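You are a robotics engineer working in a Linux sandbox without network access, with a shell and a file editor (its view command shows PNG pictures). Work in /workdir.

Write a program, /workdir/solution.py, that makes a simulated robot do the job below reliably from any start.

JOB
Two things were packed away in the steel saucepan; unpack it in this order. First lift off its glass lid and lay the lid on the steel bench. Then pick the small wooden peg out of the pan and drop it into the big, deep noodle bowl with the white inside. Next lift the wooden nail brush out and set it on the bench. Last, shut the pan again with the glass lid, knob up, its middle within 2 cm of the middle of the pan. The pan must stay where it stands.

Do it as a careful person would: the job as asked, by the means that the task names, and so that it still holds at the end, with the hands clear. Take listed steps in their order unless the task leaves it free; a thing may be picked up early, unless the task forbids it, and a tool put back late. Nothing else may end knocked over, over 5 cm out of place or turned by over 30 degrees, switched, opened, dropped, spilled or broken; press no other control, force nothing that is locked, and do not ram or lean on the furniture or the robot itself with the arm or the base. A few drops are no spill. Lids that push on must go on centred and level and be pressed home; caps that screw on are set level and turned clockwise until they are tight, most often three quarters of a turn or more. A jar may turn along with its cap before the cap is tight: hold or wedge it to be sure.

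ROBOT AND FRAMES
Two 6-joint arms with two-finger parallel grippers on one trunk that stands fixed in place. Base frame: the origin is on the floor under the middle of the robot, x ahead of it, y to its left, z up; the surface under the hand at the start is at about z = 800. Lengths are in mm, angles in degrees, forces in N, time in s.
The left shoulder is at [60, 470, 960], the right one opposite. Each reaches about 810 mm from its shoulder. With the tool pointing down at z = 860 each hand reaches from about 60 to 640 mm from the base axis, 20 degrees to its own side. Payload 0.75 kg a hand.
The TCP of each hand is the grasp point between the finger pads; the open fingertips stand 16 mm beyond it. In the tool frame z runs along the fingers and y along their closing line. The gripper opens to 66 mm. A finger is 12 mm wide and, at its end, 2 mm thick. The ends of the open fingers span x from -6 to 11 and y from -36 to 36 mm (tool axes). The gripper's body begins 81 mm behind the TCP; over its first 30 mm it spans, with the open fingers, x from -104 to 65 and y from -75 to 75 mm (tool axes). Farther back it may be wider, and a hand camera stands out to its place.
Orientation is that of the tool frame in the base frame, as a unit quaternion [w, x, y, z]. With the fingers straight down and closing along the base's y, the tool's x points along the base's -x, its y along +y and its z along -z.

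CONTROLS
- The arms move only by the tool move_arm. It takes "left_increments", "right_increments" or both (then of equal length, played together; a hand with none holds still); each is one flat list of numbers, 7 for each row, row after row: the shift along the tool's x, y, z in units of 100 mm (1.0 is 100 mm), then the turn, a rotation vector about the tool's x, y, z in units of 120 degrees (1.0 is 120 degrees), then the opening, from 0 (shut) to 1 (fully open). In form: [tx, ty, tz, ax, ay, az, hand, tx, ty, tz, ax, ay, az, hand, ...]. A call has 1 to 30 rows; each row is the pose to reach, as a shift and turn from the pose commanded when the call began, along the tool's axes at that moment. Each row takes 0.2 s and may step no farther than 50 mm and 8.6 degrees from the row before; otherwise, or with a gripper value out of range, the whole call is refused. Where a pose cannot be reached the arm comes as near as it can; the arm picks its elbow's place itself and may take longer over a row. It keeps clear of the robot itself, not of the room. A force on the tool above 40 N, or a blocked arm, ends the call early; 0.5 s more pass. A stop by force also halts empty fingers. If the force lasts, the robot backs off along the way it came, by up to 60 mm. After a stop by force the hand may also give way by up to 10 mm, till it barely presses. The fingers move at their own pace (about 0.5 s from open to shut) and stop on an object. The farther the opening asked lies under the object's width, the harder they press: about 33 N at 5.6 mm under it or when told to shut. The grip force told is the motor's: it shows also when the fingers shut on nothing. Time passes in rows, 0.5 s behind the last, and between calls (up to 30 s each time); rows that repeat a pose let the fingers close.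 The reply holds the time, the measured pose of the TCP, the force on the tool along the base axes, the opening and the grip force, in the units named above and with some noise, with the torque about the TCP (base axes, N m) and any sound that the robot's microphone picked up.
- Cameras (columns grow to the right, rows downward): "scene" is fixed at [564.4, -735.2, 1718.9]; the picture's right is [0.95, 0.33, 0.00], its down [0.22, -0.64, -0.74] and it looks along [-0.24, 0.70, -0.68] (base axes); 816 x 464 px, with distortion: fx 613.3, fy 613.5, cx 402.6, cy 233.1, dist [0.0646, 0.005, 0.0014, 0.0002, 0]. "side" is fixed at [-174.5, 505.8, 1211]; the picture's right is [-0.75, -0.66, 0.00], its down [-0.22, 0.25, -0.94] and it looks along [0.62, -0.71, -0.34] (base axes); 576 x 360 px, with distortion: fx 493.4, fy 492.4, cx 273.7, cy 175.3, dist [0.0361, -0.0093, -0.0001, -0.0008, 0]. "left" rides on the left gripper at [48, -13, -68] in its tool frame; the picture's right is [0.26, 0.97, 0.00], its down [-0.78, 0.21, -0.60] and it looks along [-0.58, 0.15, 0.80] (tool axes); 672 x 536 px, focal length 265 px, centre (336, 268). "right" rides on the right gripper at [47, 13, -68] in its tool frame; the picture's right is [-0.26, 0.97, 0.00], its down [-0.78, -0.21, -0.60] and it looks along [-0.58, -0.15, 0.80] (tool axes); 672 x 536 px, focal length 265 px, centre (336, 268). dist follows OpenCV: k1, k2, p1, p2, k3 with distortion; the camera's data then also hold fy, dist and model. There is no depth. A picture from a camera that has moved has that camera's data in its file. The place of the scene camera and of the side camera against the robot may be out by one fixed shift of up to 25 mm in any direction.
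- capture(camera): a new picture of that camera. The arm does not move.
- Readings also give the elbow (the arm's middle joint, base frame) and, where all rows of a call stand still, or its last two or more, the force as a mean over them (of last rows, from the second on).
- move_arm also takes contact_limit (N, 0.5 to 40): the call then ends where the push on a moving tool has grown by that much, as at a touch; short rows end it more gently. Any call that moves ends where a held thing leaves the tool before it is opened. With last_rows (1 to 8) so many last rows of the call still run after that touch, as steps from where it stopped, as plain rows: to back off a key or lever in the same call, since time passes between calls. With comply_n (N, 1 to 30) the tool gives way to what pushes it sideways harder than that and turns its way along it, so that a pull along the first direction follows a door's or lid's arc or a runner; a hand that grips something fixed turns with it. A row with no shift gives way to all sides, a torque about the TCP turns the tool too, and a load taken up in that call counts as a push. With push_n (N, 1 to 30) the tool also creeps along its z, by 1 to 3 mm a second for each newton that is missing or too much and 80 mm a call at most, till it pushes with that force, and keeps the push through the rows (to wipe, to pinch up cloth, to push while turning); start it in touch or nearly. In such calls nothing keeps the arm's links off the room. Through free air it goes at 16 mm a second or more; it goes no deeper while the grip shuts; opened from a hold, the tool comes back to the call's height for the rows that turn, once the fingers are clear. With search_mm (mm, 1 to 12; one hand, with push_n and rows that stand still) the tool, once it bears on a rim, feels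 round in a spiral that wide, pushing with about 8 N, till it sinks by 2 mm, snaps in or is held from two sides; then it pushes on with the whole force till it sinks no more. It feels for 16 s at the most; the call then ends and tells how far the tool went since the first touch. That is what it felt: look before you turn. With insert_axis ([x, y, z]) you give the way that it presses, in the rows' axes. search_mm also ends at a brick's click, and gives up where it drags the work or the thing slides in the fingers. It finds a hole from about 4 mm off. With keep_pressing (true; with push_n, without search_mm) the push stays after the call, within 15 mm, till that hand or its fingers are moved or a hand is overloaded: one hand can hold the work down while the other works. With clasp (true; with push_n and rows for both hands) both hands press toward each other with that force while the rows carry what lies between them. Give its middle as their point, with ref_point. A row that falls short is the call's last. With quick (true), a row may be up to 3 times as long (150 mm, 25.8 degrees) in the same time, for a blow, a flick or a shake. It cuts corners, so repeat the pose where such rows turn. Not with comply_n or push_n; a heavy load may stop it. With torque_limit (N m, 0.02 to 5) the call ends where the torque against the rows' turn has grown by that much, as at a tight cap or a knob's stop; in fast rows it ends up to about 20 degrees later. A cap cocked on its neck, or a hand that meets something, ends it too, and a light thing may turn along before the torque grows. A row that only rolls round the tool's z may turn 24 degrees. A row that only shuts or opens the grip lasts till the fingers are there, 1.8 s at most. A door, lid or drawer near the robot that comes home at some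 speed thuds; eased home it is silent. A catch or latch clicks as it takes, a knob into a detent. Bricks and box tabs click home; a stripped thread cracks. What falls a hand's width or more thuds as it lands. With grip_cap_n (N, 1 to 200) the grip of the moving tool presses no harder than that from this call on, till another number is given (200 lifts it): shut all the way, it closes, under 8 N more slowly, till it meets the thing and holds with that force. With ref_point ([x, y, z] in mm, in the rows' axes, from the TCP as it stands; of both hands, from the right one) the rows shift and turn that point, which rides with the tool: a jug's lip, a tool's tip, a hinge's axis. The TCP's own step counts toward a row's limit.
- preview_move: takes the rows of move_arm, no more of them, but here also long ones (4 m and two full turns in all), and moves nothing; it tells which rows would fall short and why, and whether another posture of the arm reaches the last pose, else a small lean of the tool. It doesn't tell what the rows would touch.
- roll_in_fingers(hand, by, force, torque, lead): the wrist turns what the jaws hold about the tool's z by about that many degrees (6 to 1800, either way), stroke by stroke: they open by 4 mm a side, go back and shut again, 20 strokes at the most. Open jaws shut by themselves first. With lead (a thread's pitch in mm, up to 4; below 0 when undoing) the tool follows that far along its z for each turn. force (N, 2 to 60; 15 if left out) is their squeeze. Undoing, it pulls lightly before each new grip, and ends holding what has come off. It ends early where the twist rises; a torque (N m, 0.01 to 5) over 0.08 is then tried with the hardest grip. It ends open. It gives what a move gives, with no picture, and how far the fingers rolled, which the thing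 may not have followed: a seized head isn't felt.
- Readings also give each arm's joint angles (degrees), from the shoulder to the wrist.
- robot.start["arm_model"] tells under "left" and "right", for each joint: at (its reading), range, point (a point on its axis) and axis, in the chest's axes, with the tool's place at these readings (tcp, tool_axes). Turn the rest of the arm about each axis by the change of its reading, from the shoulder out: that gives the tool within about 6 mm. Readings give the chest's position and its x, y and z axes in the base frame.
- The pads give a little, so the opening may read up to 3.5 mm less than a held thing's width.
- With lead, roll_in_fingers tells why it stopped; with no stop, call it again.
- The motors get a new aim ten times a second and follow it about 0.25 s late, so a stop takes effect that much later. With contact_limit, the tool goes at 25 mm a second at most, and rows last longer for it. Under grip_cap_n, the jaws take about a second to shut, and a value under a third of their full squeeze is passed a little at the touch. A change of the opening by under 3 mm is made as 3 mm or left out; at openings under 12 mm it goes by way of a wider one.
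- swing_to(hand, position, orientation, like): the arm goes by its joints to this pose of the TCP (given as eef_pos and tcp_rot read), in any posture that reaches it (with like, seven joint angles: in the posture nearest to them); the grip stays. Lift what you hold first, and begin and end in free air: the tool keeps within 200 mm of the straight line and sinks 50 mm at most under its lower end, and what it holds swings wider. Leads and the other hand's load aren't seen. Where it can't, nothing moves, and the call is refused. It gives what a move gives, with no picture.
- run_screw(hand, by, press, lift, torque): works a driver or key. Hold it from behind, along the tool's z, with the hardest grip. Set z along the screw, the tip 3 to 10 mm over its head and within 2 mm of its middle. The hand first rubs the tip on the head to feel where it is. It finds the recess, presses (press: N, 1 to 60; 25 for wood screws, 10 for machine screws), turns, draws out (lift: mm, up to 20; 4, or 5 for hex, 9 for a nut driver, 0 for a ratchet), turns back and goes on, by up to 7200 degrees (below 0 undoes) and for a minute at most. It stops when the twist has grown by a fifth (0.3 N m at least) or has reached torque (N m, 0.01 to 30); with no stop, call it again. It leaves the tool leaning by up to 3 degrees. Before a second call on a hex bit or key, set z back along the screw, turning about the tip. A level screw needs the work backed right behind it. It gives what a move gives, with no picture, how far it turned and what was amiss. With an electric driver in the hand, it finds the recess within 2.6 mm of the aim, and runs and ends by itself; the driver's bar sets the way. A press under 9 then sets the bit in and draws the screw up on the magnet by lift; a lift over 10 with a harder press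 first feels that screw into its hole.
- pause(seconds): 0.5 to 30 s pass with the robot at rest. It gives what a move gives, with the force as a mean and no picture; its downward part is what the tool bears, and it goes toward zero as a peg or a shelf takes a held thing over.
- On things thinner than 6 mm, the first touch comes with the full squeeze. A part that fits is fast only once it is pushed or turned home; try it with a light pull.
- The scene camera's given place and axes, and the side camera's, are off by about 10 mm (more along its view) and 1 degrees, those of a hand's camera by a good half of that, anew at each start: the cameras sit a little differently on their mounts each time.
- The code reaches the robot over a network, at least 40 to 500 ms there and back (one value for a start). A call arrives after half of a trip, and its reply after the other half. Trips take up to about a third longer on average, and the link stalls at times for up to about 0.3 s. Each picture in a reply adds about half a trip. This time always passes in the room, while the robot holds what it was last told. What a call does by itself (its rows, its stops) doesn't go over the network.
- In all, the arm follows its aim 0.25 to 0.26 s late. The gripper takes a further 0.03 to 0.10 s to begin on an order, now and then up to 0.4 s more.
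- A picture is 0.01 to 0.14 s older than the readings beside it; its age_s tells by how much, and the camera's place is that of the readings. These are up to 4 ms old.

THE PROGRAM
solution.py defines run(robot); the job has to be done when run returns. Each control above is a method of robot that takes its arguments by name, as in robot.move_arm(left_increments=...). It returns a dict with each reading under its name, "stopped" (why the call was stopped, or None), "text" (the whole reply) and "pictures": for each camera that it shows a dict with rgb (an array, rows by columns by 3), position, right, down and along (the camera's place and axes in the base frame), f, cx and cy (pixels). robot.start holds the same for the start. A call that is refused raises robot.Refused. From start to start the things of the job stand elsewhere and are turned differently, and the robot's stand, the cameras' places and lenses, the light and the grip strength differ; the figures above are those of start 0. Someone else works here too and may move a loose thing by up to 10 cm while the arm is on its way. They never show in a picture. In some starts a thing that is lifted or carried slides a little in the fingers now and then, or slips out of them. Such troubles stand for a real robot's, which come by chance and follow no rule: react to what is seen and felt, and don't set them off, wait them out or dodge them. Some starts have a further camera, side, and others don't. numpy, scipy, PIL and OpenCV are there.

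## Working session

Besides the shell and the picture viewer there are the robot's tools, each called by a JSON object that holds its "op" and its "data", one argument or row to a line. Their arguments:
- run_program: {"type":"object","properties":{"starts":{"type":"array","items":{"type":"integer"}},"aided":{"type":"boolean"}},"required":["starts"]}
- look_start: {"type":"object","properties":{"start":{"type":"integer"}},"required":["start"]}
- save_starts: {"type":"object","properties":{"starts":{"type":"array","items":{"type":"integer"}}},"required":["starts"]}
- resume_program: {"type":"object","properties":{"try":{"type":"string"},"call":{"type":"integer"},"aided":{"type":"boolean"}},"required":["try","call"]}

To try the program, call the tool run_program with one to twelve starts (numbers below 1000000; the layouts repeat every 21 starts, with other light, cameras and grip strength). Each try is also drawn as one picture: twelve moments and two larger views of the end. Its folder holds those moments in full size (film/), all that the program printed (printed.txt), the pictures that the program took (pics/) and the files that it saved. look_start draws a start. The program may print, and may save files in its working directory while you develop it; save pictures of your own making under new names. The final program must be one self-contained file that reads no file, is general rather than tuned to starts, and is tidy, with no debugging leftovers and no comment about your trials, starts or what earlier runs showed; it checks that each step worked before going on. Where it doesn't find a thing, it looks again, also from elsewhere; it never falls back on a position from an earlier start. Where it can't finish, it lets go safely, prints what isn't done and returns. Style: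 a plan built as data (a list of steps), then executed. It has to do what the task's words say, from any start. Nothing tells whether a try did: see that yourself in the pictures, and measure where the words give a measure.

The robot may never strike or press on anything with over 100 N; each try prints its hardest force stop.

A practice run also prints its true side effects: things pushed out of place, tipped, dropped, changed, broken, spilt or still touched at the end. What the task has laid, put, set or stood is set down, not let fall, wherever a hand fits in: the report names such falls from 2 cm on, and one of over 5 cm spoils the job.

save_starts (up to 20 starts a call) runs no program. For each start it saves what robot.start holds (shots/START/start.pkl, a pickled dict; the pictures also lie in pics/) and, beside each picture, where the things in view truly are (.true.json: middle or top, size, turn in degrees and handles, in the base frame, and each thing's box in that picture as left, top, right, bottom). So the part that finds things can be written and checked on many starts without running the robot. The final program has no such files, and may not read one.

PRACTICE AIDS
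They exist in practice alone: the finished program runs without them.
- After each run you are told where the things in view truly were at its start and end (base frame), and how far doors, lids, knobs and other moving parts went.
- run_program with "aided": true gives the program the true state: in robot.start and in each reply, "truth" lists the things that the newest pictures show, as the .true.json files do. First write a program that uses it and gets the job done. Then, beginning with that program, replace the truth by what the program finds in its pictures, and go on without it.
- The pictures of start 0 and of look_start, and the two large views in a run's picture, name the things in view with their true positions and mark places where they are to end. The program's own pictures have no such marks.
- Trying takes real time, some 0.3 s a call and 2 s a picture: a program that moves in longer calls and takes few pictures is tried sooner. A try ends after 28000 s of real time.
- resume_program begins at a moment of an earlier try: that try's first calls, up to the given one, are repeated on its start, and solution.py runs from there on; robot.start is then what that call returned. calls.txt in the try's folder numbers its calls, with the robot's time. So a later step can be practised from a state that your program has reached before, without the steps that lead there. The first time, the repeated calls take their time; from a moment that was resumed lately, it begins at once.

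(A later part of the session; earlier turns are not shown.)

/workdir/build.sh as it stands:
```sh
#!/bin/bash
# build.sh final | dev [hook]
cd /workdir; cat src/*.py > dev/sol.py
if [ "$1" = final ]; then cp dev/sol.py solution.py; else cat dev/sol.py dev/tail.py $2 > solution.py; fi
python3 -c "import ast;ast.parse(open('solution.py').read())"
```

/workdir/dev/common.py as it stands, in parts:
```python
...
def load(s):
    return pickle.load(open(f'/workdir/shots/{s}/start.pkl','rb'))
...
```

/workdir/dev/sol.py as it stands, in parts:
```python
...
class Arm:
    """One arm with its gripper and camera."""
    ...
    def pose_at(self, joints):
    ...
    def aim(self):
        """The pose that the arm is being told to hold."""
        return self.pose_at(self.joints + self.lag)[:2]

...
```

{"op": "run_program", "data": {
  "starts": [1020,1021,1022,1023,1024,1025,1026,1027,1028]
}}

```text
start 1020: the program ran to its end; ended at 337 s after 186 calls; force stops 0; side effects: none; picture: runs/032_start1020/film.png
truly, at the start (base frame, mm): saucepan lid middle [323.0, 150.0, 920.0], turned 0.0 degrees; steel bench top [420.0, -50.0, 800.0], turned -90.0 degrees; bag peg middle [300.0, 154.0, 813.0], turned -90.0 degrees; noodle bowl middle [369.0, -184.0, 842.0], turned -91.0 degrees; nail brush middle [351.0, 150.0, 828.0], turned -90.0 degrees; saucepan middle [409.0, 150.0, 858.0], turned 0.0 degrees; bag peg's sprung half middle [305.0, 146.0, 813.0], turned to -0.0 degrees (shut 0.0, open 15.0); teapot lid middle [570.0, -58.0, 903.0], turned 80.0 degrees; teapot middle [570.0, -60.0, 847.0], turned 80.0 degrees; handleless tea cup middle [535.0, 65.0, 839.0], turned -90.0 degrees; mug middle [550.0, 275.0, 847.0], turned -70.0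 degrees; tumbler middle [550.0, 150.0, 846.0], turned -90.0 degrees
truly, at the end (base frame, mm): saucepan lid middle [323.0, 149.0, 920.0], turned 1.0 degrees; steel bench top [420.0, -50.0, 800.0], turned -90.0 degrees; bag peg middle [377.0, -183.0, 822.0], turned -150.0 degrees; noodle bowl middle [369.0, -184.0, 842.0], turned -91.0 degrees; nail brush middle [373.0, 654.0, 817.0], turned 46.0 degrees; saucepan middle [409.0, 150.0, 858.0], turned 0.0 degrees; slice of bread middle [379.0, -580.0, 813.0]; bread plate middle [380.0, -580.0, 808.0], turned -90.0 degrees; bag peg's sprung half middle [372.0, -192.0, 821.0], turned to -0.0 degrees (shut 0.0, open 15.0); mug middle [550.0, 275.0, 847.0], turned -70.0 degrees; mug middle [610.0, 390.0, 847.0], turned -120.0 degrees
truly, parts that move: bag peg's sprung half turns from 0 (shut) to 15 (open) degrees: -0 at the start, -0 to -0 on the way, -0 at the end; microwave door turns from 0 (shut) to 100 (open) degrees: 0 at the start, 0 to 0 on the way, 0 at the end; toaster browning dial turns from 0 (shut) to 250 (open) degrees: 100 at the start, 100 to 100 on the way, 100 at the end; toaster cancel button slides from 0 (shut) to 2 (open) mm: -0 at the start, -0 to -0 on the way, -0 at the end; rice cooker heat dial turns from 210 (shut) to 0 (open) degrees: 210 at the start, 210 to 210 on the way, 210 at the end; kitchen scale tare button slides from 0 (shut) to 2 (open) mm: -0 at the start, -0 to -0 on the way, -0 at the end; kettle switch turns from 0 (shut) to 14 (open) degrees: 0 at the start, 0 to 0 on the way, 0 at the end; toaster lever slides from 0 (shut) to 76 (open) mm: -0 at the start, -0 to -0 on the way, -0 at the end
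Done: find the pan
Done: find the bowl
Done: lay the lid on the bench
Done: look into the open pan
Done: see how the nail brush lies in it
Done: drop the peg into the bowl
Done: set the nail brush on the bench
Done: shut the pan with the lid
Done: leave the pan where it stood
Done: take the hands clear

start 1021: the program ran to its end; ended at 340 s after 192 calls; force stops 0; side effects: none; picture: runs/032_start1021/film.png
truly, at the start (base frame, mm): saucepan lid middle [323.0, 200.0, 920.0], turned 0.0 degrees; steel bench top [420.0, 0.0, 800.0], turned -90.0 degrees; bag peg middle [300.0, 204.0, 813.0], turned -90.0 degrees; noodle bowl middle [328.0, -122.0, 842.0], turned 141.0 degrees; nail brush middle [351.0, 200.0, 828.0], turned -90.0 degrees; saucepan middle [409.0, 200.0, 858.0], turned 0.0 degrees; bag peg's sprung half middle [305.0, 196.0, 813.0], turned to -0.0 degrees (shut 0.0, open 15.0); mug middle [550.0, 325.0, 847.0], turned -70.0 degrees; tumbler middle [550.0, 200.0, 846.0], turned -90.0 degrees; teapot lid middle [570.0, -8.0, 903.0], turned 80.0 degrees; handleless tea cup middle [535.0, 115.0, 839.0], turned -90.0 degrees; teapot middle [570.0, -10.0, 847.0], turned 80.0 degrees; mug middle [610.0, 440.0, 847.0], turned -120.0 degrees; toaster cancel button middle [650.0, 270.0, 838.0], slid to -0.0 (shut 0.0, open 2.0); toaster browning dial middle [647.0, 210.0, 838.0], turned to 100.0 degrees (shut 0.0, open 250.0); handleless tea cup middle [705.0, 395.0, 839.0], turned -90.0 degrees
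truly, at the end (base frame, mm): saucepan lid middle [323.0, 200.0, 920.0], turned 1.0 degrees; steel bench top [420.0, 0.0, 800.0], turned -90.0 degrees; bag peg middle [334.0, -123.0, 819.0], turned -152.0 degrees; noodle bowl middle [328.0, -122.0, 842.0], turned 141.0 degrees; nail brush middle [370.0, 680.0, 817.0], turned 44.0 degrees; saucepan middle [409.0, 200.0, 858.0], turned 0.0 degrees; slice of bread middle [379.0, -530.0, 813.0]; bread plate middle [380.0, -530.0, 808.0], turned -90.0 degrees; mug middle [550.0, 325.0, 847.0], turned -70.0 degrees; microwave door middle [628.0, -604.0, 941.0], turned to 0.0 degrees (shut 0.0, open 100.0); bag peg's sprung half middle [329.0, -131.0, 820.0], turned to -0.0 degrees (shut 0.0, open 15.0); mug middle [610.0, 440.0, 847.0], turned -120.0 degrees; dish cloth middle [392.0, -772.0, 801.0], its own corners [[265.0, -642.0, 802.0], [260.0, -889.0, 801.0], [510.0, -896.0, 801.0], [515.0, -649.0, 802.0]], 100% lying open
truly, parts that move: bag peg's sprung half turns from 0 (shut) to 15 (open) degrees: -0 at the start, -0 to -0 on the way, -0 at the end; toaster cancel button slides from 0 (shut) to 2 (open) mm: -0 at the start, -0 to -0 on the way, -0 at the end; toaster browning dial turns from 0 (shut) to 250 (open) degrees: 100 at the start, 100 to 100 on the way, 100 at the end; microwave door turns from 0 (shut) to 100 (open) degrees: 0 at the start, 0 to 0 on the way, 0 at the end; rice cooker heat dial turns from 210 (shut) to 0 (open) degrees: 210 at the start, 210 to 210 on the way, 210 at the end; kitchen scale tare button slides from 0 (shut) to 2 (open) mm: -0 at the start, -0 to -0 on the way, -0 at the end; kettle switch turns from 0 (shut) to 14 (open) degrees: 0 at the start, 0 to 0 on the way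, 0 at the end
Done: find the pan
Done: find the bowl
Done: lay the lid on the bench
Done: look into the open pan
Done: see how the nail brush lies in it
Done: drop the peg into the bowl
Done: set the nail brush on the bench
Done: shut the pan with the lid
Done: leave the pan where it stood
Done: take the hands clear

start 1022: the program ran to its end; ended at 417 s after 237 calls; force stops 0; side effects: none; picture: runs/032_start1022/film.png
truly, at the start (base frame, mm): saucepan lid middle [323.0, 200.0, 920.0], turned 0.0 degrees; steel bench top [420.0, 0.0, 800.0], turned -90.0 degrees; bag peg middle [300.0, 204.0, 813.0], turned -90.0 degrees; noodle bowl middle [308.0, -267.0, 842.0], turned 101.0 degrees; nail brush middle [351.0, 200.0, 828.0], turned -90.0 degrees; saucepan middle [409.0, 200.0, 858.0], turned 0.0 degrees; bag peg's sprung half middle [305.0, 196.0, 813.0], turned to -0.0 degrees (shut 0.0, open 15.0); teapot lid middle [570.0, -8.0, 903.0], turned 80.0 degrees; teapot middle [570.0, -10.0, 847.0], turned 80.0 degrees; handleless tea cup middle [535.0, 115.0, 839.0], turned -90.0 degrees; tumbler middle [550.0, 200.0, 846.0], turned -90.0 degrees; mug middle [550.0, 325.0, 847.0], turned -70.0 degrees
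truly, at the end (base frame, mm): saucepan lid middle [323.0, 200.0, 920.0], turned -3.0 degrees; steel bench top [420.0, 0.0, 800.0], turned -90.0 degrees; bag peg middle [303.0, -266.0, 819.0], turned -59.0 degrees; noodle bowl middle [308.0, -267.0, 842.0], turned 101.0 degrees; nail brush middle [382.0, 673.0, 817.0], turned 48.0 degrees; saucepan middle [409.0, 200.0, 858.0], turned 0.0 degrees; slice of bread middle [379.0, -530.0, 813.0]; bread plate middle [380.0, -530.0, 808.0], turned -90.0 degrees; bag peg's sprung half middle [311.0, -270.0, 818.0], turned to -0.0 degrees (shut 0.0, open 15.0); mug middle [550.0, 325.0, 847.0], turned -70.0 degrees; microwave door middle [628.0, -604.0, 941.0], turned to 0.0 degrees (shut 0.0, open 100.0); mug middle [610.0, 440.0, 847.0], turned -120.0 degrees
truly, parts that move: bag peg's sprung half turns from 0 (shut) to 15 (open) degrees: -0 at the start, -0 to -0 on the way, -0 at the end; microwave door turns from 0 (shut) to 100 (open) degrees: 0 at the start, 0 to 0 on the way, 0 at the end; toaster browning dial turns from 0 (shut) to 250 (open) degrees: 100 at the start, 100 to 100 on the way, 100 at the end; toaster cancel button slides from 0 (shut) to 2 (open) mm: -0 at the start, -0 to -0 on the way, -0 at the end; rice cooker heat dial turns from 210 (shut) to 0 (open) degrees: 210 at the start, 210 to 210 on the way, 210 at the end; kitchen scale tare button slides from 0 (shut) to 2 (open) mm: -0 at the start, -0 to -0 on the way, -0 at the end; kettle switch turns from 0 (shut) to 14 (open) degrees: 0 at the start, 0 to 0 on the way, 0 at the end
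Done: find the pan
Done: find the bowl
Done: lay the lid on the bench
Done: look into the open pan
Done: see how the nail brush lies in it
Done: drop the peg into the bowl
Done: set the nail brush on the bench
Done: shut the pan with the lid
Done: leave the pan where it stood
Done: take the hands clear

start 1023: the program ran to its end; ended at 421 s after 230 calls; force stops 0; side effects: none; picture: runs/032_start1023/film.png
truly, at the start (base frame, mm): saucepan lid middle [323.0, 200.0, 920.0], turned 0.0 degrees; steel bench top [420.0, 0.0, 800.0], turned -90.0 degrees; bag peg middle [300.0, 204.0, 813.0], turned -90.0 degrees; noodle bowl middle [335.0, -250.0, 842.0], turned 21.0 degrees; nail brush middle [351.0, 200.0, 828.0], turned -90.0 degrees; saucepan middle [409.0, 200.0, 858.0], turned 0.0 degrees; mug middle [550.0, 325.0, 847.0], turned -70.0 degrees; teapot lid middle [570.0, -8.0, 903.0], turned 80.0 degrees; bag peg's sprung half middle [305.0, 196.0, 813.0], turned to -0.0 degrees (shut 0.0, open 15.0); tumbler middle [550.0, 200.0, 846.0], turned -90.0 degrees; mug middle [610.0, 440.0, 847.0], turned -120.0 degrees; teapot middle [570.0, -10.0, 847.0], turned 80.0 degrees; handleless tea cup middle [535.0, 115.0, 839.0], turned -90.0 degrees; toaster cancel button middle [650.0, 270.0, 838.0], slid to -0.0 (shut 0.0, open 2.0); toaster browning dial middle [647.0, 210.0, 838.0], turned to 100.0 degrees (shut 0.0, open 250.0); handleless tea cup middle [705.0, 395.0, 839.0], turned -90.0 degrees
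truly, at the end (base frame, mm): saucepan lid middle [323.0, 200.0, 920.0], turned -1.0 degrees; steel bench top [420.0, 0.0, 800.0], turned -90.0 degrees; bag peg middle [332.0, -252.0, 820.0], turned 127.0 degrees; noodle bowl middle [335.0, -250.0, 842.0], turned 21.0 degrees; nail brush middle [382.0, 685.0, 817.0], turned 46.0 degrees; saucepan middle [409.0, 200.0, 858.0], turned 0.0 degrees; slice of bread middle [379.0, -530.0, 813.0]; bread plate middle [380.0, -530.0, 808.0], turned -90.0 degrees; bag peg's sprung half middle [324.0, -249.0, 823.0], turned to -0.0 degrees (shut 0.0, open 15.0); mug middle [550.0, 325.0, 847.0], turned -70.0 degrees; microwave door middle [628.0, -604.0, 941.0], turned to 0.0 degrees (shut 0.0, open 100.0); dish cloth middle [392.0, -772.0, 801.0], its own corners [[265.0, -642.0, 802.0], [260.0, -889.0, 801.0], [510.0, -896.0, 801.0], [515.0, -649.0, 802.0]], 100% lying open; mug middle [610.0, 440.0, 847.0], turned -120.0 degrees
truly, parts that move: bag peg's sprung half turns from 0 (shut) to 15 (open) degrees: -0 at the start, -0 to -0 on the way, -0 at the end; toaster cancel button slides from 0 (shut) to 2 (open) mm: -0 at the start, -0 to -0 on the way, -0 at the end; toaster browning dial turns from 0 (shut) to 250 (open) degrees: 100 at the start, 100 to 100 on the way, 100 at the end; microwave door turns from 0 (shut) to 100 (open) degrees: 0 at the start, 0 to 0 on the way, 0 at the end; rice cooker heat dial turns from 210 (shut) to 0 (open) degrees: 210 at the start, 210 to 210 on the way, 210 at the end; kitchen scale tare button slides from 0 (shut) to 2 (open) mm: -0 at the start, -0 to -0 on the way, -0 at the end; kettle switch turns from 0 (shut) to 14 (open) degrees: 0 at the start, 0 to 0 on the way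, 0 at the end; toaster lever slides from 0 (shut) to 76 (open) mm: -0 at the start, -0 to -0 on the way, -0 at the end
Done: find the pan
Done: find the bowl
Done: lay the lid on the bench
Done: look into the open pan
Done: see how the nail brush lies in it
Done: drop the peg into the bowl
Done: set the nail brush on the bench
Done: shut the pan with the lid
Done: leave the pan where it stood
Done: take the hands clear

start 1024: the program ran to its end; ended at 527 s after 342 calls; force stops 6, the hardest at 40 N; side effects: none; picture: runs/032_start1024/film.png
truly, at the start (base frame, mm): saucepan lid middle [323.0, 200.0, 920.0], turned 0.0 degrees; steel bench top [420.0, 0.0, 800.0], turned -90.0 degrees; bag peg middle [300.0, 204.0, 813.0], turned -90.0 degrees; noodle bowl middle [366.0, -20.0, 842.0], turned 1.0 degrees; nail brush middle [351.0, 200.0, 828.0], turned -90.0 degrees; saucepan middle [409.0, 200.0, 858.0], turned 0.0 degrees; mug middle [550.0, 325.0, 847.0], turned -70.0 degrees; bag peg's sprung half middle [305.0, 196.0, 813.0], turned to -0.0 degrees (shut 0.0, open 15.0); teapot lid middle [570.0, -8.0, 903.0], turned 80.0 degrees; mug middle [610.0, 440.0, 847.0], turned -120.0 degrees; tumbler middle [550.0, 200.0, 846.0], turned -90.0 degrees; handleless tea cup middle [535.0, 115.0, 839.0], turned -90.0 degrees; teapot middle [570.0, -10.0, 847.0], turned 80.0 degrees; toaster cancel button middle [650.0, 270.0, 838.0], slid to -0.0 (shut 0.0, open 2.0); toaster browning dial middle [647.0, 210.0, 838.0], turned to 100.0 degrees (shut 0.0, open 250.0); teaspoon middle [590.0, 580.0, 807.0], turned -10.0 degrees
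truly, at the end (base frame, mm): saucepan lid middle [323.0, 198.0, 920.0], turned 1.0 degrees; steel bench top [420.0, 0.0, 800.0], turned -90.0 degrees; bag peg middle [367.0, -24.0, 819.0], turned -153.0 degrees; noodle bowl middle [364.0, -22.0, 842.0], turned -5.0 degrees; nail brush middle [389.0, 685.0, 817.0], turned 43.0 degrees; saucepan middle [409.0, 199.0, 858.0], turned 0.0 degrees; bag peg's sprung half middle [362.0, -32.0, 821.0], turned to -0.0 degrees (shut 0.0, open 15.0); teapot lid middle [570.0, -8.0, 903.0], turned 80.0 degrees; teapot middle [570.0, -10.0, 847.0], turned 80.0 degrees; handleless tea cup middle [535.0, 115.0, 839.0], turned -90.0 degrees; mug middle [550.0, 325.0, 847.0], turned -70.0 degrees; rice cooker heat dial middle [683.0, -160.0, 852.0], turned to 210.0 degrees (shut 210.0, open 0.0); tumbler middle [550.0, 200.0, 846.0], turned -90.0 degrees; kitchen scale middle [575.0, -280.0, 809.0], turned 0.0 degrees; mug middle [610.0, 440.0, 847.0], turned -120.0 degrees
truly, parts that move: bag peg's sprung half turns from 0 (shut) to 15 (open) degrees: -0 at the start, -0 to -0 on the way, -0 at the end; toaster cancel button slides from 0 (shut) to 2 (open) mm: -0 at the start, -0 to -0 on the way, -0 at the end; toaster browning dial turns from 0 (shut) to 250 (open) degrees: 100 at the start, 100 to 100 on the way, 100 at the end; rice cooker heat dial turns from 210 (shut) to 0 (open) degrees: 210 at the start, 210 to 210 on the way, 210 at the end; kettle switch turns from 0 (shut) to 14 (open) degrees: 0 at the start, 0 to 0 on the way, 0 at the end; toaster lever slides from 0 (shut) to 76 (open) mm: -0 at the start, -0 to -0 on the way, -0 at the end; kitchen scale tare button slides from 0 (shut) to 2 (open) mm: -0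 at the start, -0 to -0 on the way, -0 at the end
Trying again: stopped in row 16 (right hand): the arm was blocked; the commanded pose is now the measured one
Done: find the pan
Done: find the bowl
Done: lay the lid on the bench
Done: look into the open pan
Done: see how the nail brush lies in it
Trying again: stopped in row 9 (right hand): the force on the tool passed its limit at 40 N (the readings are from after the stop) (hand on the other arm); the commanded pose is now the measured one
Trying again: stopped in row 2 (left hand): the force on the tool passed its limit at 40 N (the readings are from after the stop) (hand on the other arm); the commanded pose is now the measured one
Trying again: stopped in row 3 (left hand): the force on the tool passed its limit at 40 N (the readings are from after the stop) (hand on the other arm); the commanded pose is now the measured one
Trying again: stopped in row 2 (left hand): the force on the tool passed its limit at 40 N (the readings are from after the stop) (hand on the other arm); the commanded pose is now the measured one
Trying again: stopped in row 2 (left hand): the force on the tool passed its limit at 40 N (the readings are from after the stop) (hand on the other arm); the commanded pose is now the measured one
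Trying again: stopped in row 3 (left hand): the force on the tool passed its limit at 40 N (the readings are from after the stop) (hand on the other arm); the commanded pose is now the measured one
Done: drop the peg into the bowl
Done: set the nail brush on the bench
Done: shut the pan with the lid
Done: leave the pan where it stood
Done: take the hands clear

start 1025: the program ran to its end; ended at 327 s after 186 calls; force stops 0; side effects: none; picture: runs/032_start1025/film.png
truly, at the start (base frame, mm): saucepan lid middle [373.0, 200.0, 920.0], turned 0.0 degrees; steel bench top [470.0, 0.0, 800.0], turned -90.0 degrees; bag peg middle [350.0, 204.0, 813.0], turned -90.0 degrees; noodle bowl middle [363.0, -110.0, 842.0], turned -165.0 degrees; nail brush middle [401.0, 200.0, 828.0], turned -90.0 degrees; saucepan middle [459.0, 200.0, 858.0], turned 0.0 degrees; bag peg's sprung half middle [355.0, 196.0, 813.0], turned to -0.0 degrees (shut 0.0, open 15.0); mug middle [600.0, 325.0, 847.0], turned -70.0 degrees; teapot lid middle [620.0, -8.0, 903.0], turned 80.0 degrees; tumbler middle [600.0, 200.0, 846.0], turned -90.0 degrees; teapot middle [620.0, -10.0, 847.0], turned 80.0 degrees; handleless tea cup middle [585.0, 115.0, 839.0], turned -90.0 degrees
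truly, at the end (base frame, mm): saucepan lid middle [373.0, 199.0, 920.0], turned 1.0 degrees; steel bench top [470.0, 0.0, 800.0], turned -90.0 degrees; bag peg middle [360.0, -112.0, 827.0], turned -147.0 degrees; noodle bowl middle [363.0, -110.0, 842.0], turned -165.0 degrees; nail brush middle [434.0, 676.0, 817.0], turned 47.0 degrees; saucepan middle [459.0, 200.0, 858.0], turned 0.0 degrees; slice of bread middle [429.0, -530.0, 813.0]; bread plate middle [430.0, -530.0, 808.0], turned -90.0 degrees; mug middle [600.0, 325.0, 847.0], turned -70.0 degrees
truly, parts that move: bag peg's sprung half turns from 0 (shut) to 15 (open) degrees: -0 at the start, -0 to -0 on the way, -0 at the end; toaster browning dial turns from 0 (shut) to 250 (open) degrees: 100 at the start, 100 to 100 on the way, 100 at the end; toaster cancel button slides from 0 (shut) to 2 (open) mm: -0 at the start, -0 to -0 on the way, -0 at the end; rice cooker heat dial turns from 210 (shut) to 0 (open) degrees: 210 at the start, 210 to 210 on the way, 210 at the end; kettle switch turns from 0 (shut) to 14 (open) degrees: 0 at the start, 0 to 0 on the way, 0 at the end; kitchen scale tare button slides from 0 (shut) to 2 (open) mm: -0 at the start, -0 to -0 on the way, -0 at the end; soap dispenser pump slides from 0 (shut) to 13 (open) mm: -0 at the start, -0 to -0 on the way, -0 at the end; kettle lid turns from 0 (shut) to 82 (open) degrees: -0 at the start, -0 to -0 on the way, -0 at the end
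Done: find the pan
Done: find the bowl
Done: lay the lid on the bench
Done: look into the open pan
Done: see how the nail brush lies in it
Done: drop the peg into the bowl
Done: set the nail brush on the bench
Done: shut the pan with the lid
Done: leave the pan where it stood
Done: take the hands clear

start 1026: the program ran to its end; ended at 403 s after 193 calls; force stops 0; side effects: none; picture: runs/032_start1026/film.png
truly, at the start (base frame, mm): saucepan lid middle [323.0, 100.0, 920.0], turned 0.0 degrees; steel bench top [420.0, -100.0, 800.0], turned -90.0 degrees; bag peg middle [300.0, 104.0, 813.0], turned -90.0 degrees; noodle bowl middle [325.0, -195.0, 842.0], turned 58.0 degrees; nail brush middle [351.0, 100.0, 828.0], turned -90.0 degrees; saucepan middle [409.0, 100.0, 858.0], turned 0.0 degrees; bag peg's sprung half middle [305.0, 96.0, 813.0], turned to -0.0 degrees (shut 0.0, open 15.0); mug middle [550.0, 225.0, 847.0], turned -70.0 degrees; tumbler middle [550.0, 100.0, 846.0], turned -90.0 degrees; teapot lid middle [570.0, -108.0, 903.0], turned 80.0 degrees; handleless tea cup middle [535.0, 15.0, 839.0], turned -90.0 degrees; teapot middle [570.0, -110.0, 847.0], turned 80.0 degrees; toaster cancel button middle [650.0, 170.0, 838.0], slid to -0.0 (shut 0.0, open 2.0); toaster browning dial middle [647.0, 110.0, 838.0], turned to 100.0 degrees (shut 0.0, open 250.0); mug middle [610.0, 340.0, 847.0], turned -120.0 degrees
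truly, at the end (base frame, mm): saucepan lid middle [321.0, 100.0, 920.0], turned 1.0 degrees; steel bench top [420.0, -100.0, 800.0], turned -90.0 degrees; bag peg middle [325.0, -191.0, 820.0], turned -170.0 degrees; noodle bowl middle [325.0, -195.0, 842.0], turned 58.0 degrees; nail brush middle [354.0, 592.0, 817.0], turned 44.0 degrees; saucepan middle [409.0, 100.0, 858.0], turned 0.0 degrees; slice of bread middle [379.0, -630.0, 813.0]; bread plate middle [380.0, -630.0, 808.0], turned -90.0 degrees; bag peg's sprung half middle [318.0, -197.0, 819.0], turned to -0.0 degrees (shut 0.0, open 15.0); kitchen scale middle [575.0, -380.0, 809.0], turned 0.0 degrees
truly, parts that move: bag peg's sprung half turns from 0 (shut) to 15 (open) degrees: -0 at the start, -0 to -0 on the way, -0 at the end; toaster cancel button slides from 0 (shut) to 2 (open) mm: -0 at the start, -0 to -0 on the way, -0 at the end; toaster browning dial turns from 0 (shut) to 250 (open) degrees: 100 at the start, 100 to 100 on the way, 100 at the end; rice cooker heat dial turns from 210 (shut) to 0 (open) degrees: 210 at the start, 210 to 210 on the way, 210 at the end; kitchen scale tare button slides from 0 (shut) to 2 (open) mm: -0 at the start, -0 to -0 on the way, -0 at the end; top bench unit drawer slides from 0 (shut) to 605 (open) mm: 0 at the start, 0 to 0 on the way, 0 at the end; kettle switch turns from 0 (shut) to 14 (open) degrees: 0 at the start, 0 to 0 on the way, 0 at the end; toaster lever slides from 0 (shut) to 76 (open) mm: -0 at the start, -0 to -0 on the way, -0 at the end
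Done: find the pan
Done: find the bowl
Done: lay the lid on the bench
Done: look into the open pan
Done: see how the nail brush lies in it
Done: drop the peg into the bowl
Done: set the nail brush on the bench
Done: shut the pan with the lid
Done: leave the pan where it stood
Done: take the hands clear

start 1027: the program ran to its end; ended at 355 s after 202 calls; force stops 0; side effects: none; picture: runs/032_start1027/film.png
truly, at the start (base frame, mm): saucepan lid middle [323.0, 100.0, 920.0], turned 0.0 degrees; steel bench top [420.0, -100.0, 800.0], turned -90.0 degrees; bag peg middle [300.0, 104.0, 813.0], turned -90.0 degrees; noodle bowl middle [348.0, -209.0, 842.0], turned 156.0 degrees; nail brush middle [351.0, 100.0, 828.0], turned -90.0 degrees; saucepan middle [409.0, 100.0, 858.0], turned 0.0 degrees; bag peg's sprung half middle [305.0, 96.0, 813.0], turned to -0.0 degrees (shut 0.0, open 15.0); teapot lid middle [570.0, -108.0, 903.0], turned 80.0 degrees; teapot middle [570.0, -110.0, 847.0], turned 80.0 degrees; handleless tea cup middle [535.0, 15.0, 839.0], turned -90.0 degrees; tumbler middle [550.0, 100.0, 846.0], turned -90.0 degrees; mug middle [550.0, 225.0, 847.0], turned -70.0 degrees
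truly, at the end (base frame, mm): saucepan lid middle [322.0, 99.0, 920.0], turned 2.0 degrees; steel bench top [420.0, -100.0, 800.0], turned -90.0 degrees; bag peg middle [351.0, -213.0, 819.0], turned -180.0 degrees; noodle bowl middle [348.0, -209.0, 842.0], turned 156.0 degrees; nail brush middle [383.0, 589.0, 817.0], turned 0.0 degrees; saucepan middle [409.0, 100.0, 858.0], turned 0.0 degrees; slice of bread middle [379.0, -630.0, 813.0]; bread plate middle [380.0, -630.0, 808.0], turned -90.0 degrees; bag peg's sprung half middle [343.0, -218.0, 820.0], turned to -0.0 degrees (shut 0.0, open 15.0); kitchen scale middle [575.0, -380.0, 809.0], turned 0.0 degrees
truly, parts that move: bag peg's sprung half turns from 0 (shut) to 15 (open) degrees: -0 at the start, -0 to -0 on the way, -0 at the end; toaster cancel button slides from 0 (shut) to 2 (open) mm: -0 at the start, -0 to -0 on the way, -0 at the end; toaster browning dial turns from 0 (shut) to 250 (open) degrees: 100 at the start, 100 to 100 on the way, 100 at the end; rice cooker heat dial turns from 210 (shut) to 0 (open) degrees: 210 at the start, 210 to 210 on the way, 210 at the end; top bench unit drawer slides from 0 (shut) to 605 (open) mm: 0 at the start, 0 to 0 on the way, 0 at the end; kettle switch turns from 0 (shut) to 14 (open) degrees: 0 at the start, 0 to 0 on the way, 0 at the end; toaster lever slides from 0 (shut) to 76 (open) mm: -0 at the start, -0 to -0 on the way, -0 at the end
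Done: find the pan
Done: find the bowl
Done: lay the lid on the bench
Done: look into the open pan
Done: see how the nail brush lies in it
Done: drop the peg into the bowl
Done: set the nail brush on the bench
Done: shut the pan with the lid
Done: leave the pan where it stood
Done: take the hands clear

start 1028: the program ran to its end; ended at 363 s after 198 calls; force stops 0; side effects: none; picture: runs/032_start1028/film.png
truly, at the start (base frame, mm): saucepan lid middle [323.0, 100.0, 920.0], turned 0.0 degrees; steel bench top [420.0, -100.0, 800.0], turned -90.0 degrees; bag peg middle [300.0, 104.0, 813.0], turned -90.0 degrees; noodle bowl middle [313.0, -179.0, 842.0], turned -6.0 degrees; nail brush middle [351.0, 100.0, 828.0], turned -90.0 degrees; saucepan middle [409.0, 100.0, 858.0], turned 0.0 degrees; bag peg's sprung half middle [305.0, 96.0, 813.0], turned to -0.0 degrees (shut 0.0, open 15.0); mug middle [550.0, 225.0, 847.0], turned -70.0 degrees; tumbler middle [550.0, 100.0, 846.0], turned -90.0 degrees; teapot lid middle [570.0, -108.0, 903.0], turned 80.0 degrees; handleless tea cup middle [535.0, 15.0, 839.0], turned -90.0 degrees; mug middle [610.0, 340.0, 847.0], turned -120.0 degrees; toaster cancel button middle [650.0, 170.0, 838.0], slid to -0.0 (shut 0.0, open 2.0); teapot middle [570.0, -110.0, 847.0], turned 80.0 degrees; toaster browning dial middle [647.0, 110.0, 838.0], turned to 100.0 degrees (shut 0.0, open 250.0); handleless tea cup middle [705.0, 295.0, 839.0], turned -90.0 degrees
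truly, at the end (base frame, mm): saucepan lid middle [322.0, 100.0, 920.0], turned 1.0 degrees; steel bench top [420.0, -100.0, 800.0], turned -90.0 degrees; bag peg middle [315.0, -184.0, 820.0], turned -166.0 degrees; noodle bowl middle [313.0, -179.0, 842.0], turned -6.0 degrees; nail brush middle [373.0, 595.0, 817.0], turned -1.0 degrees; saucepan middle [409.0, 100.0, 858.0], turned 0.0 degrees; slice of bread middle [379.0, -630.0, 813.0]; bread plate middle [380.0, -630.0, 808.0], turned -90.0 degrees; bag peg's sprung half middle [308.0, -190.0, 822.0], turned to -0.0 degrees (shut 0.0, open 15.0); kitchen scale middle [575.0, -380.0, 809.0], turned 0.0 degrees
truly, parts that move: bag peg's sprung half turns from 0 (shut) to 15 (open) degrees: -0 at the start, -0 to -0 on the way, -0 at the end; toaster cancel button slides from 0 (shut) to 2 (open) mm: -0 at the start, -0 to -0 on the way, -0 at the end; toaster browning dial turns from 0 (shut) to 250 (open) degrees: 100 at the start, 100 to 100 on the way, 100 at the end; rice cooker heat dial turns from 210 (shut) to 0 (open) degrees: 210 at the start, 210 to 210 on the way, 210 at the end; top bench unit drawer slides from 0 (shut) to 605 (open) mm: 0 at the start, 0 to 0 on the way, 0 at the end; kettle switch turns from 0 (shut) to 14 (open) degrees: 0 at the start, 0 to 0 on the way, 0 at the end
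Done: find the pan
Done: find the bowl
Done: lay the lid on the bench
Done: look into the open pan
Done: see how the nail brush lies in it
Done: drop the peg into the bowl
Done: set the nail brush on the bench
Done: shut the pan with the lid
Done: leave the pan where it stood
Done: take the hands clear
```

View /workdir/runs/032_start1024/film.png

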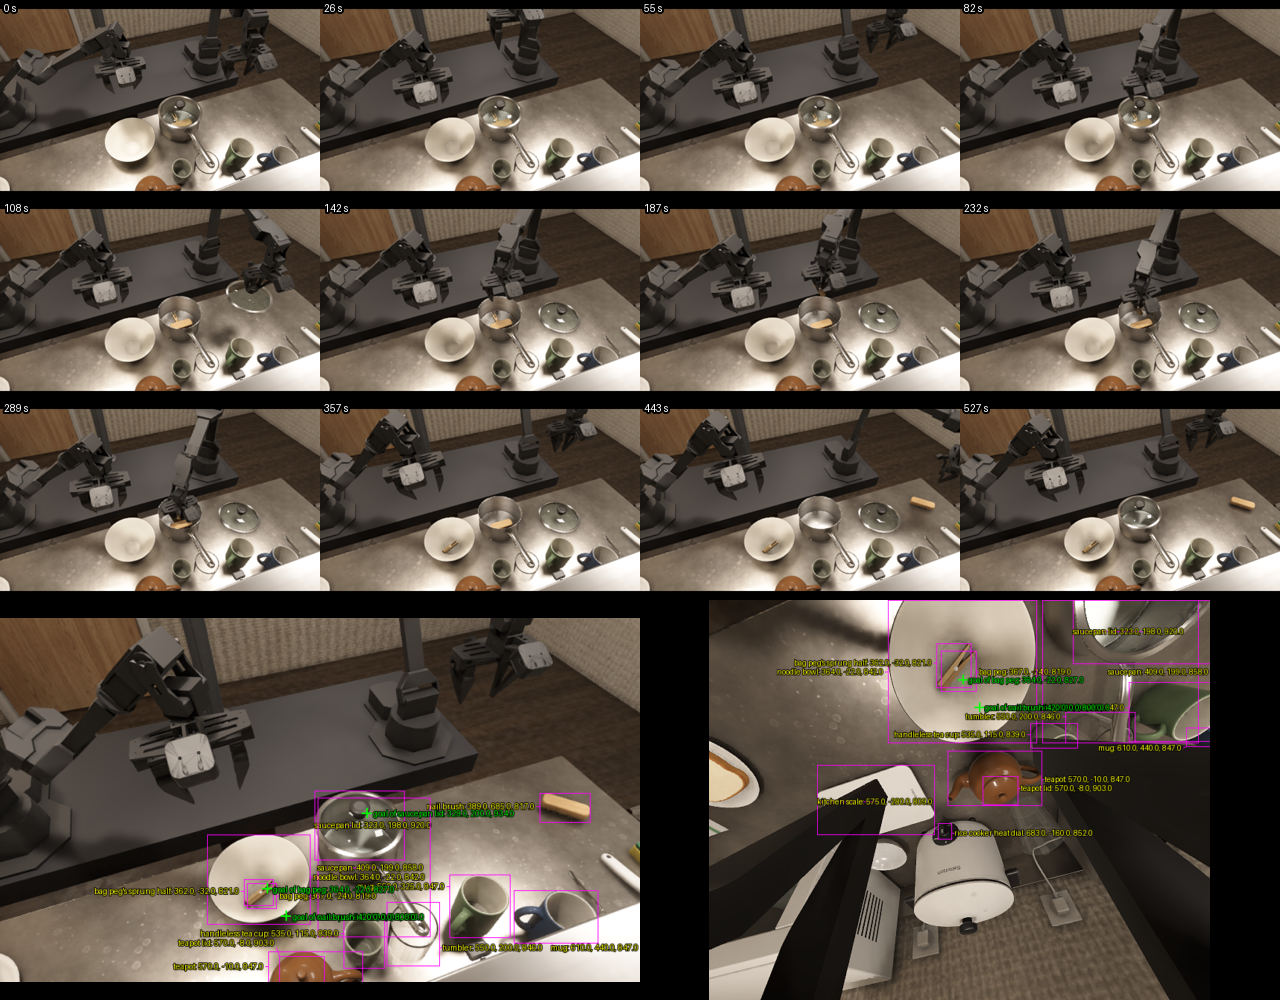

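```bash
cd /workdir && cp solution.py final_v1.py && ./build.sh dev && head -20 runs/032_start1024/calls.txt | tr '\n' ';'
```

```text
1 5.8 s move_arm;2 6.8 s move_arm;3 9.1 s move_arm;4 9.3 s capture;5 13.8 s move_arm;6 15.2 s move_arm;7 15.4 s capture;8 20.3 s move_arm;9 21.8 s move_arm;10 22.0 s capture;11 26.2 s move_arm;12 28.5 s move_arm;13 28.7 s capture;14 33.1 s move_arm;15 35.4 s move_arm;16 35.6 s capture;17 41.4 s move_arm;18 42.9 s move_arm;19 43.1 s capture;20 49.9 s move_arm;
```

{"op": "run_program", "data": {
  "starts": [1024],
  "aided": true
}}

```text
start 1024: the program ran to its end; ended at 552 s after 349 calls; force stops 4, the hardest at 40 N; side effects: none; picture: runs/033_start1024/film.png
truly, at the start (base frame, mm): saucepan lid middle [323.0, 200.0, 920.0], turned 0.0 degrees; steel bench top [420.0, 0.0, 800.0], turned -90.0 degrees; bag peg middle [300.0, 204.0, 813.0], turned -90.0 degrees; noodle bowl middle [366.0, -20.0, 842.0], turned 1.0 degrees; nail brush middle [351.0, 200.0, 828.0], turned -90.0 degrees; saucepan middle [409.0, 200.0, 858.0], turned 0.0 degrees; mug middle [550.0, 325.0, 847.0], turned -70.0 degrees; bag peg's sprung half middle [305.0, 196.0, 813.0], turned to -0.0 degrees (shut 0.0, open 15.0); teapot lid middle [570.0, -8.0, 903.0], turned 80.0 degrees; mug middle [610.0, 440.0, 847.0], turned -120.0 degrees; tumbler middle [550.0, 200.0, 846.0], turned -90.0 degrees; handleless tea cup middle [535.0, 115.0, 839.0], turned -90.0 degrees; teapot middle [570.0, -10.0, 847.0], turned 80.0 degrees; toaster cancel button middle [650.0, 270.0, 838.0], slid to -0.0 (shut 0.0, open 2.0); toaster browning dial middle [647.0, 210.0, 838.0], turned to 100.0 degrees (shut 0.0, open 250.0); teaspoon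 middle [590.0, 580.0, 807.0], turned -10.0 degrees
truly, at the end (base frame, mm): saucepan lid middle [322.0, 199.0, 920.0], turned 0.0 degrees; steel bench top [420.0, 0.0, 800.0], turned -90.0 degrees; bag peg middle [364.0, -24.0, 821.0], turned 21.0 degrees; noodle bowl middle [366.0, -20.0, 842.0], turned 1.0 degrees; nail brush middle [385.0, 690.0, 817.0], turned 41.0 degrees; saucepan middle [408.0, 200.0, 858.0], turned 0.0 degrees; bag peg's sprung half middle [370.0, -17.0, 819.0], turned to -0.0 degrees (shut 0.0, open 15.0); teapot lid middle [570.0, -8.0, 903.0], turned 80.0 degrees; teapot middle [570.0, -10.0, 847.0], turned 80.0 degrees; handleless tea cup middle [535.0, 115.0, 839.0], turned -90.0 degrees; mug middle [550.0, 325.0, 847.0], turned -70.0 degrees; rice cooker heat dial middle [683.0, -160.0, 852.0], turned to 210.0 degrees (shut 210.0, open 0.0); kitchen scale middle [575.0, -280.0, 809.0], turned 0.0 degrees; mug middle [610.0, 440.0, 847.0], turned -120.0 degrees
truly, parts that move: bag peg's sprung half turns from 0 (shut) to 15 (open) degrees: -0 at the start, -0 to -0 on the way, -0 at the end; toaster cancel button slides from 0 (shut) to 2 (open) mm: -0 at the start, -0 to -0 on the way, -0 at the end; toaster browning dial turns from 0 (shut) to 250 (open) degrees: 100 at the start, 100 to 100 on the way, 100 at the end; rice cooker heat dial turns from 210 (shut) to 0 (open) degrees: 210 at the start, 210 to 210 on the way, 210 at the end; kettle switch turns from 0 (shut) to 14 (open) degrees: 0 at the start, 0 to 0 on the way, 0 at the end; toaster lever slides from 0 (shut) to 76 (open) mm: -0 at the start, -0 to -0 on the way, -0 at the end; kitchen scale tare button slides from 0 (shut) to 2 (open) mm: -0 at the start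, -0 to -0 on the way, -0 at the end
Trying again: stopped in row 16 (right hand): the arm was blocked; the commanded pose is now the measured one
Trying again: stopped in row 9 (left hand): the force on the tool passed its limit at 40 N (the readings are f
Trying again: stopped in row 3 (left hand): the force on the tool passed its limit at 40 N (the readings are f
Trying again: stopped in row 2 (left hand): the force on the tool passed its limit at 40 N (the readings are f
Trying again: stopped in row 2 (left hand): the force on the tool passed its limit at 40 N (the readings are f
```

```bash
cd /workdir && head -14 runs/033_start1024/trace.txt | cut -c1-330; python3 - <<'E'
import pickle,numpy as np
np.set_printoptions(precision=2,suppress=True,linewidth=200)
D=pickle.load(open('runs/033_start1024/dev.pkl','rb'))
for n,k,r in D['log'][:3]:
    print(n,{a:np.reshape(b,(-1,7))[[0,1,2,3,5,8,12,16,-1]] for a,b in k.items()} if n=='move_arm' and len(list(k.values())[0])>120 else list(k));print(r['text'][:1500])
E
```

```text
   !! 5.8 stopped in row 16 (right hand): the arm was blocked; the commanded pose is now the measured one
Trying again: stopped in row 16 (right hand): the arm was blocked; the commanded pose is now the measured one
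   !! 6.8 right hand out of reach, approached as far as the arm can: row 1 (row 1: joint 3, 5 at its end (1 is at the shoulder); short by 19.0 mm and 1.0 degrees)
      mv r 7s [ 250. -470. 1090.] miss [112.7 407.9   6.7] yaw 0 lean 2 F [-1.8 -2.3 -1. ] gap 65.9
      mv l 9s [ 347.  174. 1118.] miss [ 1.6 -1.2 -3.4] yaw 0 lean 6 F [ -9.3  11.2 -10.3] gap 65.9
  9s v0 spot lid eye [ 309.  168. 1170.] [317.  194.7 942.7] [-0.06  0.02  1.  ] q0.92 err [-4.  -5.3 -1.3]
   !! 14.8 right hand out of reach, approached as far as the arm can: row 1 (row 1: joint 3, 5 at its end (1 is at the shoulder); short by 19.0 mm and 1.0 degrees)
      mv r 15s [ 250. -470. 1090.] miss [112.6 408.1   6.7] yaw 0 lean 2 F [-0.8 -1.9 -0.9] gap 65.9
      mv l 16s [ 317.  195. 1113.] miss [-1.5 -0.7 -3. ] yaw 0 lean 1 F [ 10.7 -10.8   7. ] gap 65.9
  16s v1 spot lid eye [ 280.  185. 1167.] [318.5 197.7 943. ] [-0.06  0.01  1.  ] q0.86 err [-2.5 -2.3 -1. ]
   !! 21.8 right hand out of reach, approached as far as the arm can: row 1 (row 1: joint 3, 5 at its end (1 is at the shoulder); short by 20.0 mm and 1.0 degrees)
      mv r 22s [ 250. -470. 1090.] miss [112.6 408.2   6.7] yaw 0 lean 2 F [-1.  -1.6 -1. ] gap 65.9
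      mv l 23s [ 301.  217. 1192.] miss [-0.6  0.3  4.1] yaw 0 lean 6 F [-1.   0.5 -8. ] gap 65.9
  23s v2 spot lid eye [ 260.  214. 1251.] [319.8 196.  936.8] [-0.    0.01  1.  ] q0.75 err [-1.2 -4.  -7.2]
move_arm ['right_increments']
time: 5.8
left_eef_pos: [363.5, 385.1, 1072.1]
left_tcp_rot: [-0.004, 0.001, 1.0, 0.003]
left_ft_force: [0.8, -0.8, 0.8]
left_wrist_torque: [0.04, 0.05, 0.0]
left_finger_gap: 65.9
left_grip_force: 0.0
left_joint angles: [15.7, -8.0, 0.0, 96.8, -0.1, 91.8, 15.6]
left_elbow: [76.9, 464.9, 1265.0]
right_eef_pos: [362.7, -62.1, 1096.8]
right_tcp_rot: [0.007, -0.001, 1.0, 0.016]
right_ft_force: [-2.1, -2.0, -1.7]
right_wrist_torque: [-0.2, 0.13, -0.01]
right_finger_gap: 65.9
right_grip_force: 0.0
right_joint angles: [53.2, 49.6, 0.0, 1.8, 0.6, 126.7, 53.4]
right_elbow: [220.1, -256.0, 1109.1]
right joints allow a turn about the tool's z of: [0.0, 0.0]
chest position: [-0.1, 0.1, 959.9]
chest axes: [[1.0, 0.0, 0.0], [0.0, 1.0, 0.0], [0.0, 0.0, 1.0]]
stops so far: 1
stopped in row 16 (right hand): the arm was blocked; the commanded pose is now the measured one
move_arm ['right_increments']
time: 6.8
left_eef_pos: [363.5, 385.1, 1072.1]
left_tcp_rot: [-0.004, 0.001, 1.0, 0.003]
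left_ft_force: [0.6, -1.0, 0.3]
left_wrist_torque: [0.05, 0.08, 0.03]
left_finger_gap: 65.9
left_grip_force: 0.0
left_joint angles: [15.7, -8.0, 0.0, 96.8, -0.1, 91.8, 15.6]
left_elbow: [76.9, 464.9, 1265.0]
right_eef_pos: [362.7, -62.0, 1096.7]
right_tcp_rot: [0.007, -0.001, 1.0, 0.016]
right_ft_force: [-1.8, -2.3, -1.0]
right_wrist_torque: [-0.17, 0.13, 0.0]
right_finger_gap: 65.9
right_grip_force: 0.1
right_joint angles: [53.2, 49.6, 0.0, 1.8, 0.6, 126.7, 53.4]
right_elbow: [220.1, -256.0, 1109.1]
right hand out of reach, approached as far as the arm can: row 1 (row 1: joint 3, 5 at its end (1 is at the shoulder); short by 19.0 mm and 1.0 degrees)
right joints allow a turn about the tool's z of: [0.0, 0.0]
chest position: [-0.1, 0.1, 959.9]
chest axes: [[1.0, 0.0, 0.0], [0.0, 1.0, 0.0], [0.0, 0.0, 1.0]]
stops so far: 1
move_arm ['left_increments']
time: 9.1
left_eef_pos: [348.3, 172.8, 1114.8]
left_tcp_rot: [0.037, 0.0, 0.999, -0.034]
left_ft_force: [-9.3, 11.2, -10.3]
left_wrist_torque: [-0.21, -0.22, 0.0]
left_finger_gap: 65.9
left_grip_force: 0.1
left_joint angles: [46.0, 8.1, 0.0, 69.3, -0.3, 96.9, 45.9]
left_elbow: [130.0, 396.8, 1249.1]
right_eef_pos: [362.7, -62.0, 1096.7]
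right_tcp_rot: [0.007, -0.001, 1.0, 0.016]
right_ft_force: [-2.2, -1.5, -1.2]
right_wrist_torque: [-0.16, 0.08, 0.02]
right_finger_gap: 65.9
right_grip_force: 0.1
right_joint angles: [53.2, 49.6, 0.0, 1.8, 0.6, 126.7, 53.4]
right_elbow: [220.1, -256.0, 1109.1]
left joints allow a turn about the tool's z of: [220.0, -120.0]
chest position: [-0.1, 0.1, 959.9]
chest axes: [[1.0, 0.0, 0.0], [0.0, 1.0, 0.0], [0.0, 0.0, 1.0]]
stops so far: 1
```

{"op": "save_starts", "data": {
  "starts": [1024]
}}

```text
shots/1024: start.pkl, pics/000_scene.true.json, pics/000_right.true.json, pics/000_left.true.json, pics/000_side.true.json
```

```bash
cd /workdir && python3 - <<'E'
import pickle,numpy as np,sys
sys.path.insert(0,'dev')
np.set_printoptions(precision=2,suppress=True,linewidth=200)
S=pickle.load(open('shots/1024/start.pkl','rb'))
print({k:v for k,v in S.items() if k.startswith('right')})
for k,v in S['arm_model']['right'].items(): print(k,v)
D=pickle.load(open('runs/033_start1024/dev.pkl','rb'))
for n,k,r in D['log'][:2]: print(np.reshape(list(k.values())[0],(-1,7)))
from sol import *
class R: start=S
a=Arm(R,'right');print(a.shoulder,a.position,np.degrees(a.joints),a.pose_at(a.joints)[0],a.aim()[0])
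E
```

```text
{'right_eef_pos': [289.9, -5.0, 1069.0], 'right_tcp_rot': [-0.003, 0.0, 1.0, -0.005], 'right_ft_force': [-0.5, 0.4, 0.4], 'right_wrist_torque': [0.12, -0.04, 0.03], 'right_finger_gap': 65.9, 'right_grip_force': 0.0, 'right_joint angles': [63.7, 48.5, 0.0, 10.6, 0.1, 121.7, 63.6], 'right_elbow': [177.0, -233.1, 1113.9]}
at [63.68, 48.45, 0.0, 10.58, 0.07, 121.67, 63.61]
range [[-175.0, 175.0], [-104.0, 70.0], [0.0, 0.0], [2.0, 178.0], [-175.0, 175.0], [-105.0, 126.0], [-175.0, 175.0]]
point [[60.0, -470.0, -48.1], [60.0, -470.0, 0.0], [60.0, -470.0, 0.0], [177.1, -233.4, 154.4], [253.1, -79.7, 257.3], [291.1, -2.8, 308.8], [290.5, -3.9, 204.1]]
axis [[0.0, 0.0, 1.0], [-0.8963, 0.4434, 0.0], [0.0, 0.0, 0.0], [-0.8963, 0.4434, 0.0], [0.3802, 0.7685, 0.5146], [-0.8966, 0.4429, 0.001], [-0.0063, -0.0105, -0.9999]]
slides [False, False, False, False, False, False, False]
tcp [289.9, -4.9, 109.1]
tool_axes [[-1.0, -0.001, 0.0055], [-0.0011, 0.9999, -0.0105], [-0.0055, -0.0105, -0.9999]]
[[ 0.01 -0.18  0.03  0.    0.   -0.    1.  ]
 [ 0.03 -0.42  0.03  0.    0.   -0.    1.  ]
 [ 0.06 -0.71  0.01  0.    0.   -0.    1.  ]
 [ 0.09 -1.03  0.    0.    0.   -0.    1.  ]
 [ 0.12 -1.38 -0.01  0.    0.   -0.    1.  ]
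 [ 0.15 -1.75 -0.02  0.    0.   -0.    1.  ]
 [ 0.18 -2.14 -0.04  0.    0.   -0.    1.  ]
 [ 0.23 -2.54 -0.11 -0.01 -0.01 -0.    1.  ]
 [ 0.27 -2.92 -0.13 -0.01 -0.01  0.    1.  ]
 [ 0.31 -3.29 -0.14 -0.01 -0.01  0.    1.  ]
 [ 0.34 -3.64 -0.14 -0.01 -0.01 -0.    1.  ]
 [ 0.37 -3.95 -0.15 -0.01 -0.01 -0.    1.  ]
 [ 0.39 -4.23 -0.16 -0.01 -0.01 -0.    1.  ]
 [ 0.41 -4.47 -0.17 -0.01 -0.01 -0.    1.  ]
 [ 0.43 -4.65 -0.17 -0.01 -0.01 -0.    1.  ]
 [ 0.43 -4.65 -0.17 -0.01 -0.01 -0.    1.  ]]
[[ 0.04 -0.17  0.04  0.    0.   -0.    1.  ]
 [ 0.11 -0.4   0.03  0.    0.   -0.    1.  ]
 [ 0.19 -0.68  0.03  0.01  0.   -0.    1.  ]
 [ 0.27 -0.99  0.02  0.01  0.   -0.    1.  ]
 [ 0.37 -1.33  0.01  0.01  0.   -0.    1.  ]
 [ 0.47 -1.68  0.    0.01  0.01 -0.    1.  ]
 [ 0.57 -2.04 -0.    0.01  0.01  0.    1.  ]
 [ 0.67 -2.4  -0.01  0.01  0.01  0.    1.  ]
 [ 0.79 -2.77 -0.08  0.01 -0.    0.    1.  ]
 [ 0.89 -3.1  -0.08  0.01 -0.   -0.    1.  ]
 [ 0.97 -3.41 -0.08  0.01 -0.   -0.    1.  ]
 [ 1.05 -3.68 -0.09  0.01 -0.   -0.    1.  ]
 [ 1.12 -3.91 -0.09  0.01 -0.   -0.    1.  ]
 [ 1.16 -4.08 -0.09  0.02 -0.   -0.    1.  ]
 [ 1.16 -4.08 -0.09  0.02 -0.   -0.    1.  ]]
[  59.9 -469.9  959.9] [ 289.9   -5.  1069. ] [-0.03  0.99 -2.02  0.05  1.02  0.05] [ 289.9   -5.  1069. ] [ 289.9   -5.  1069. ]
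```

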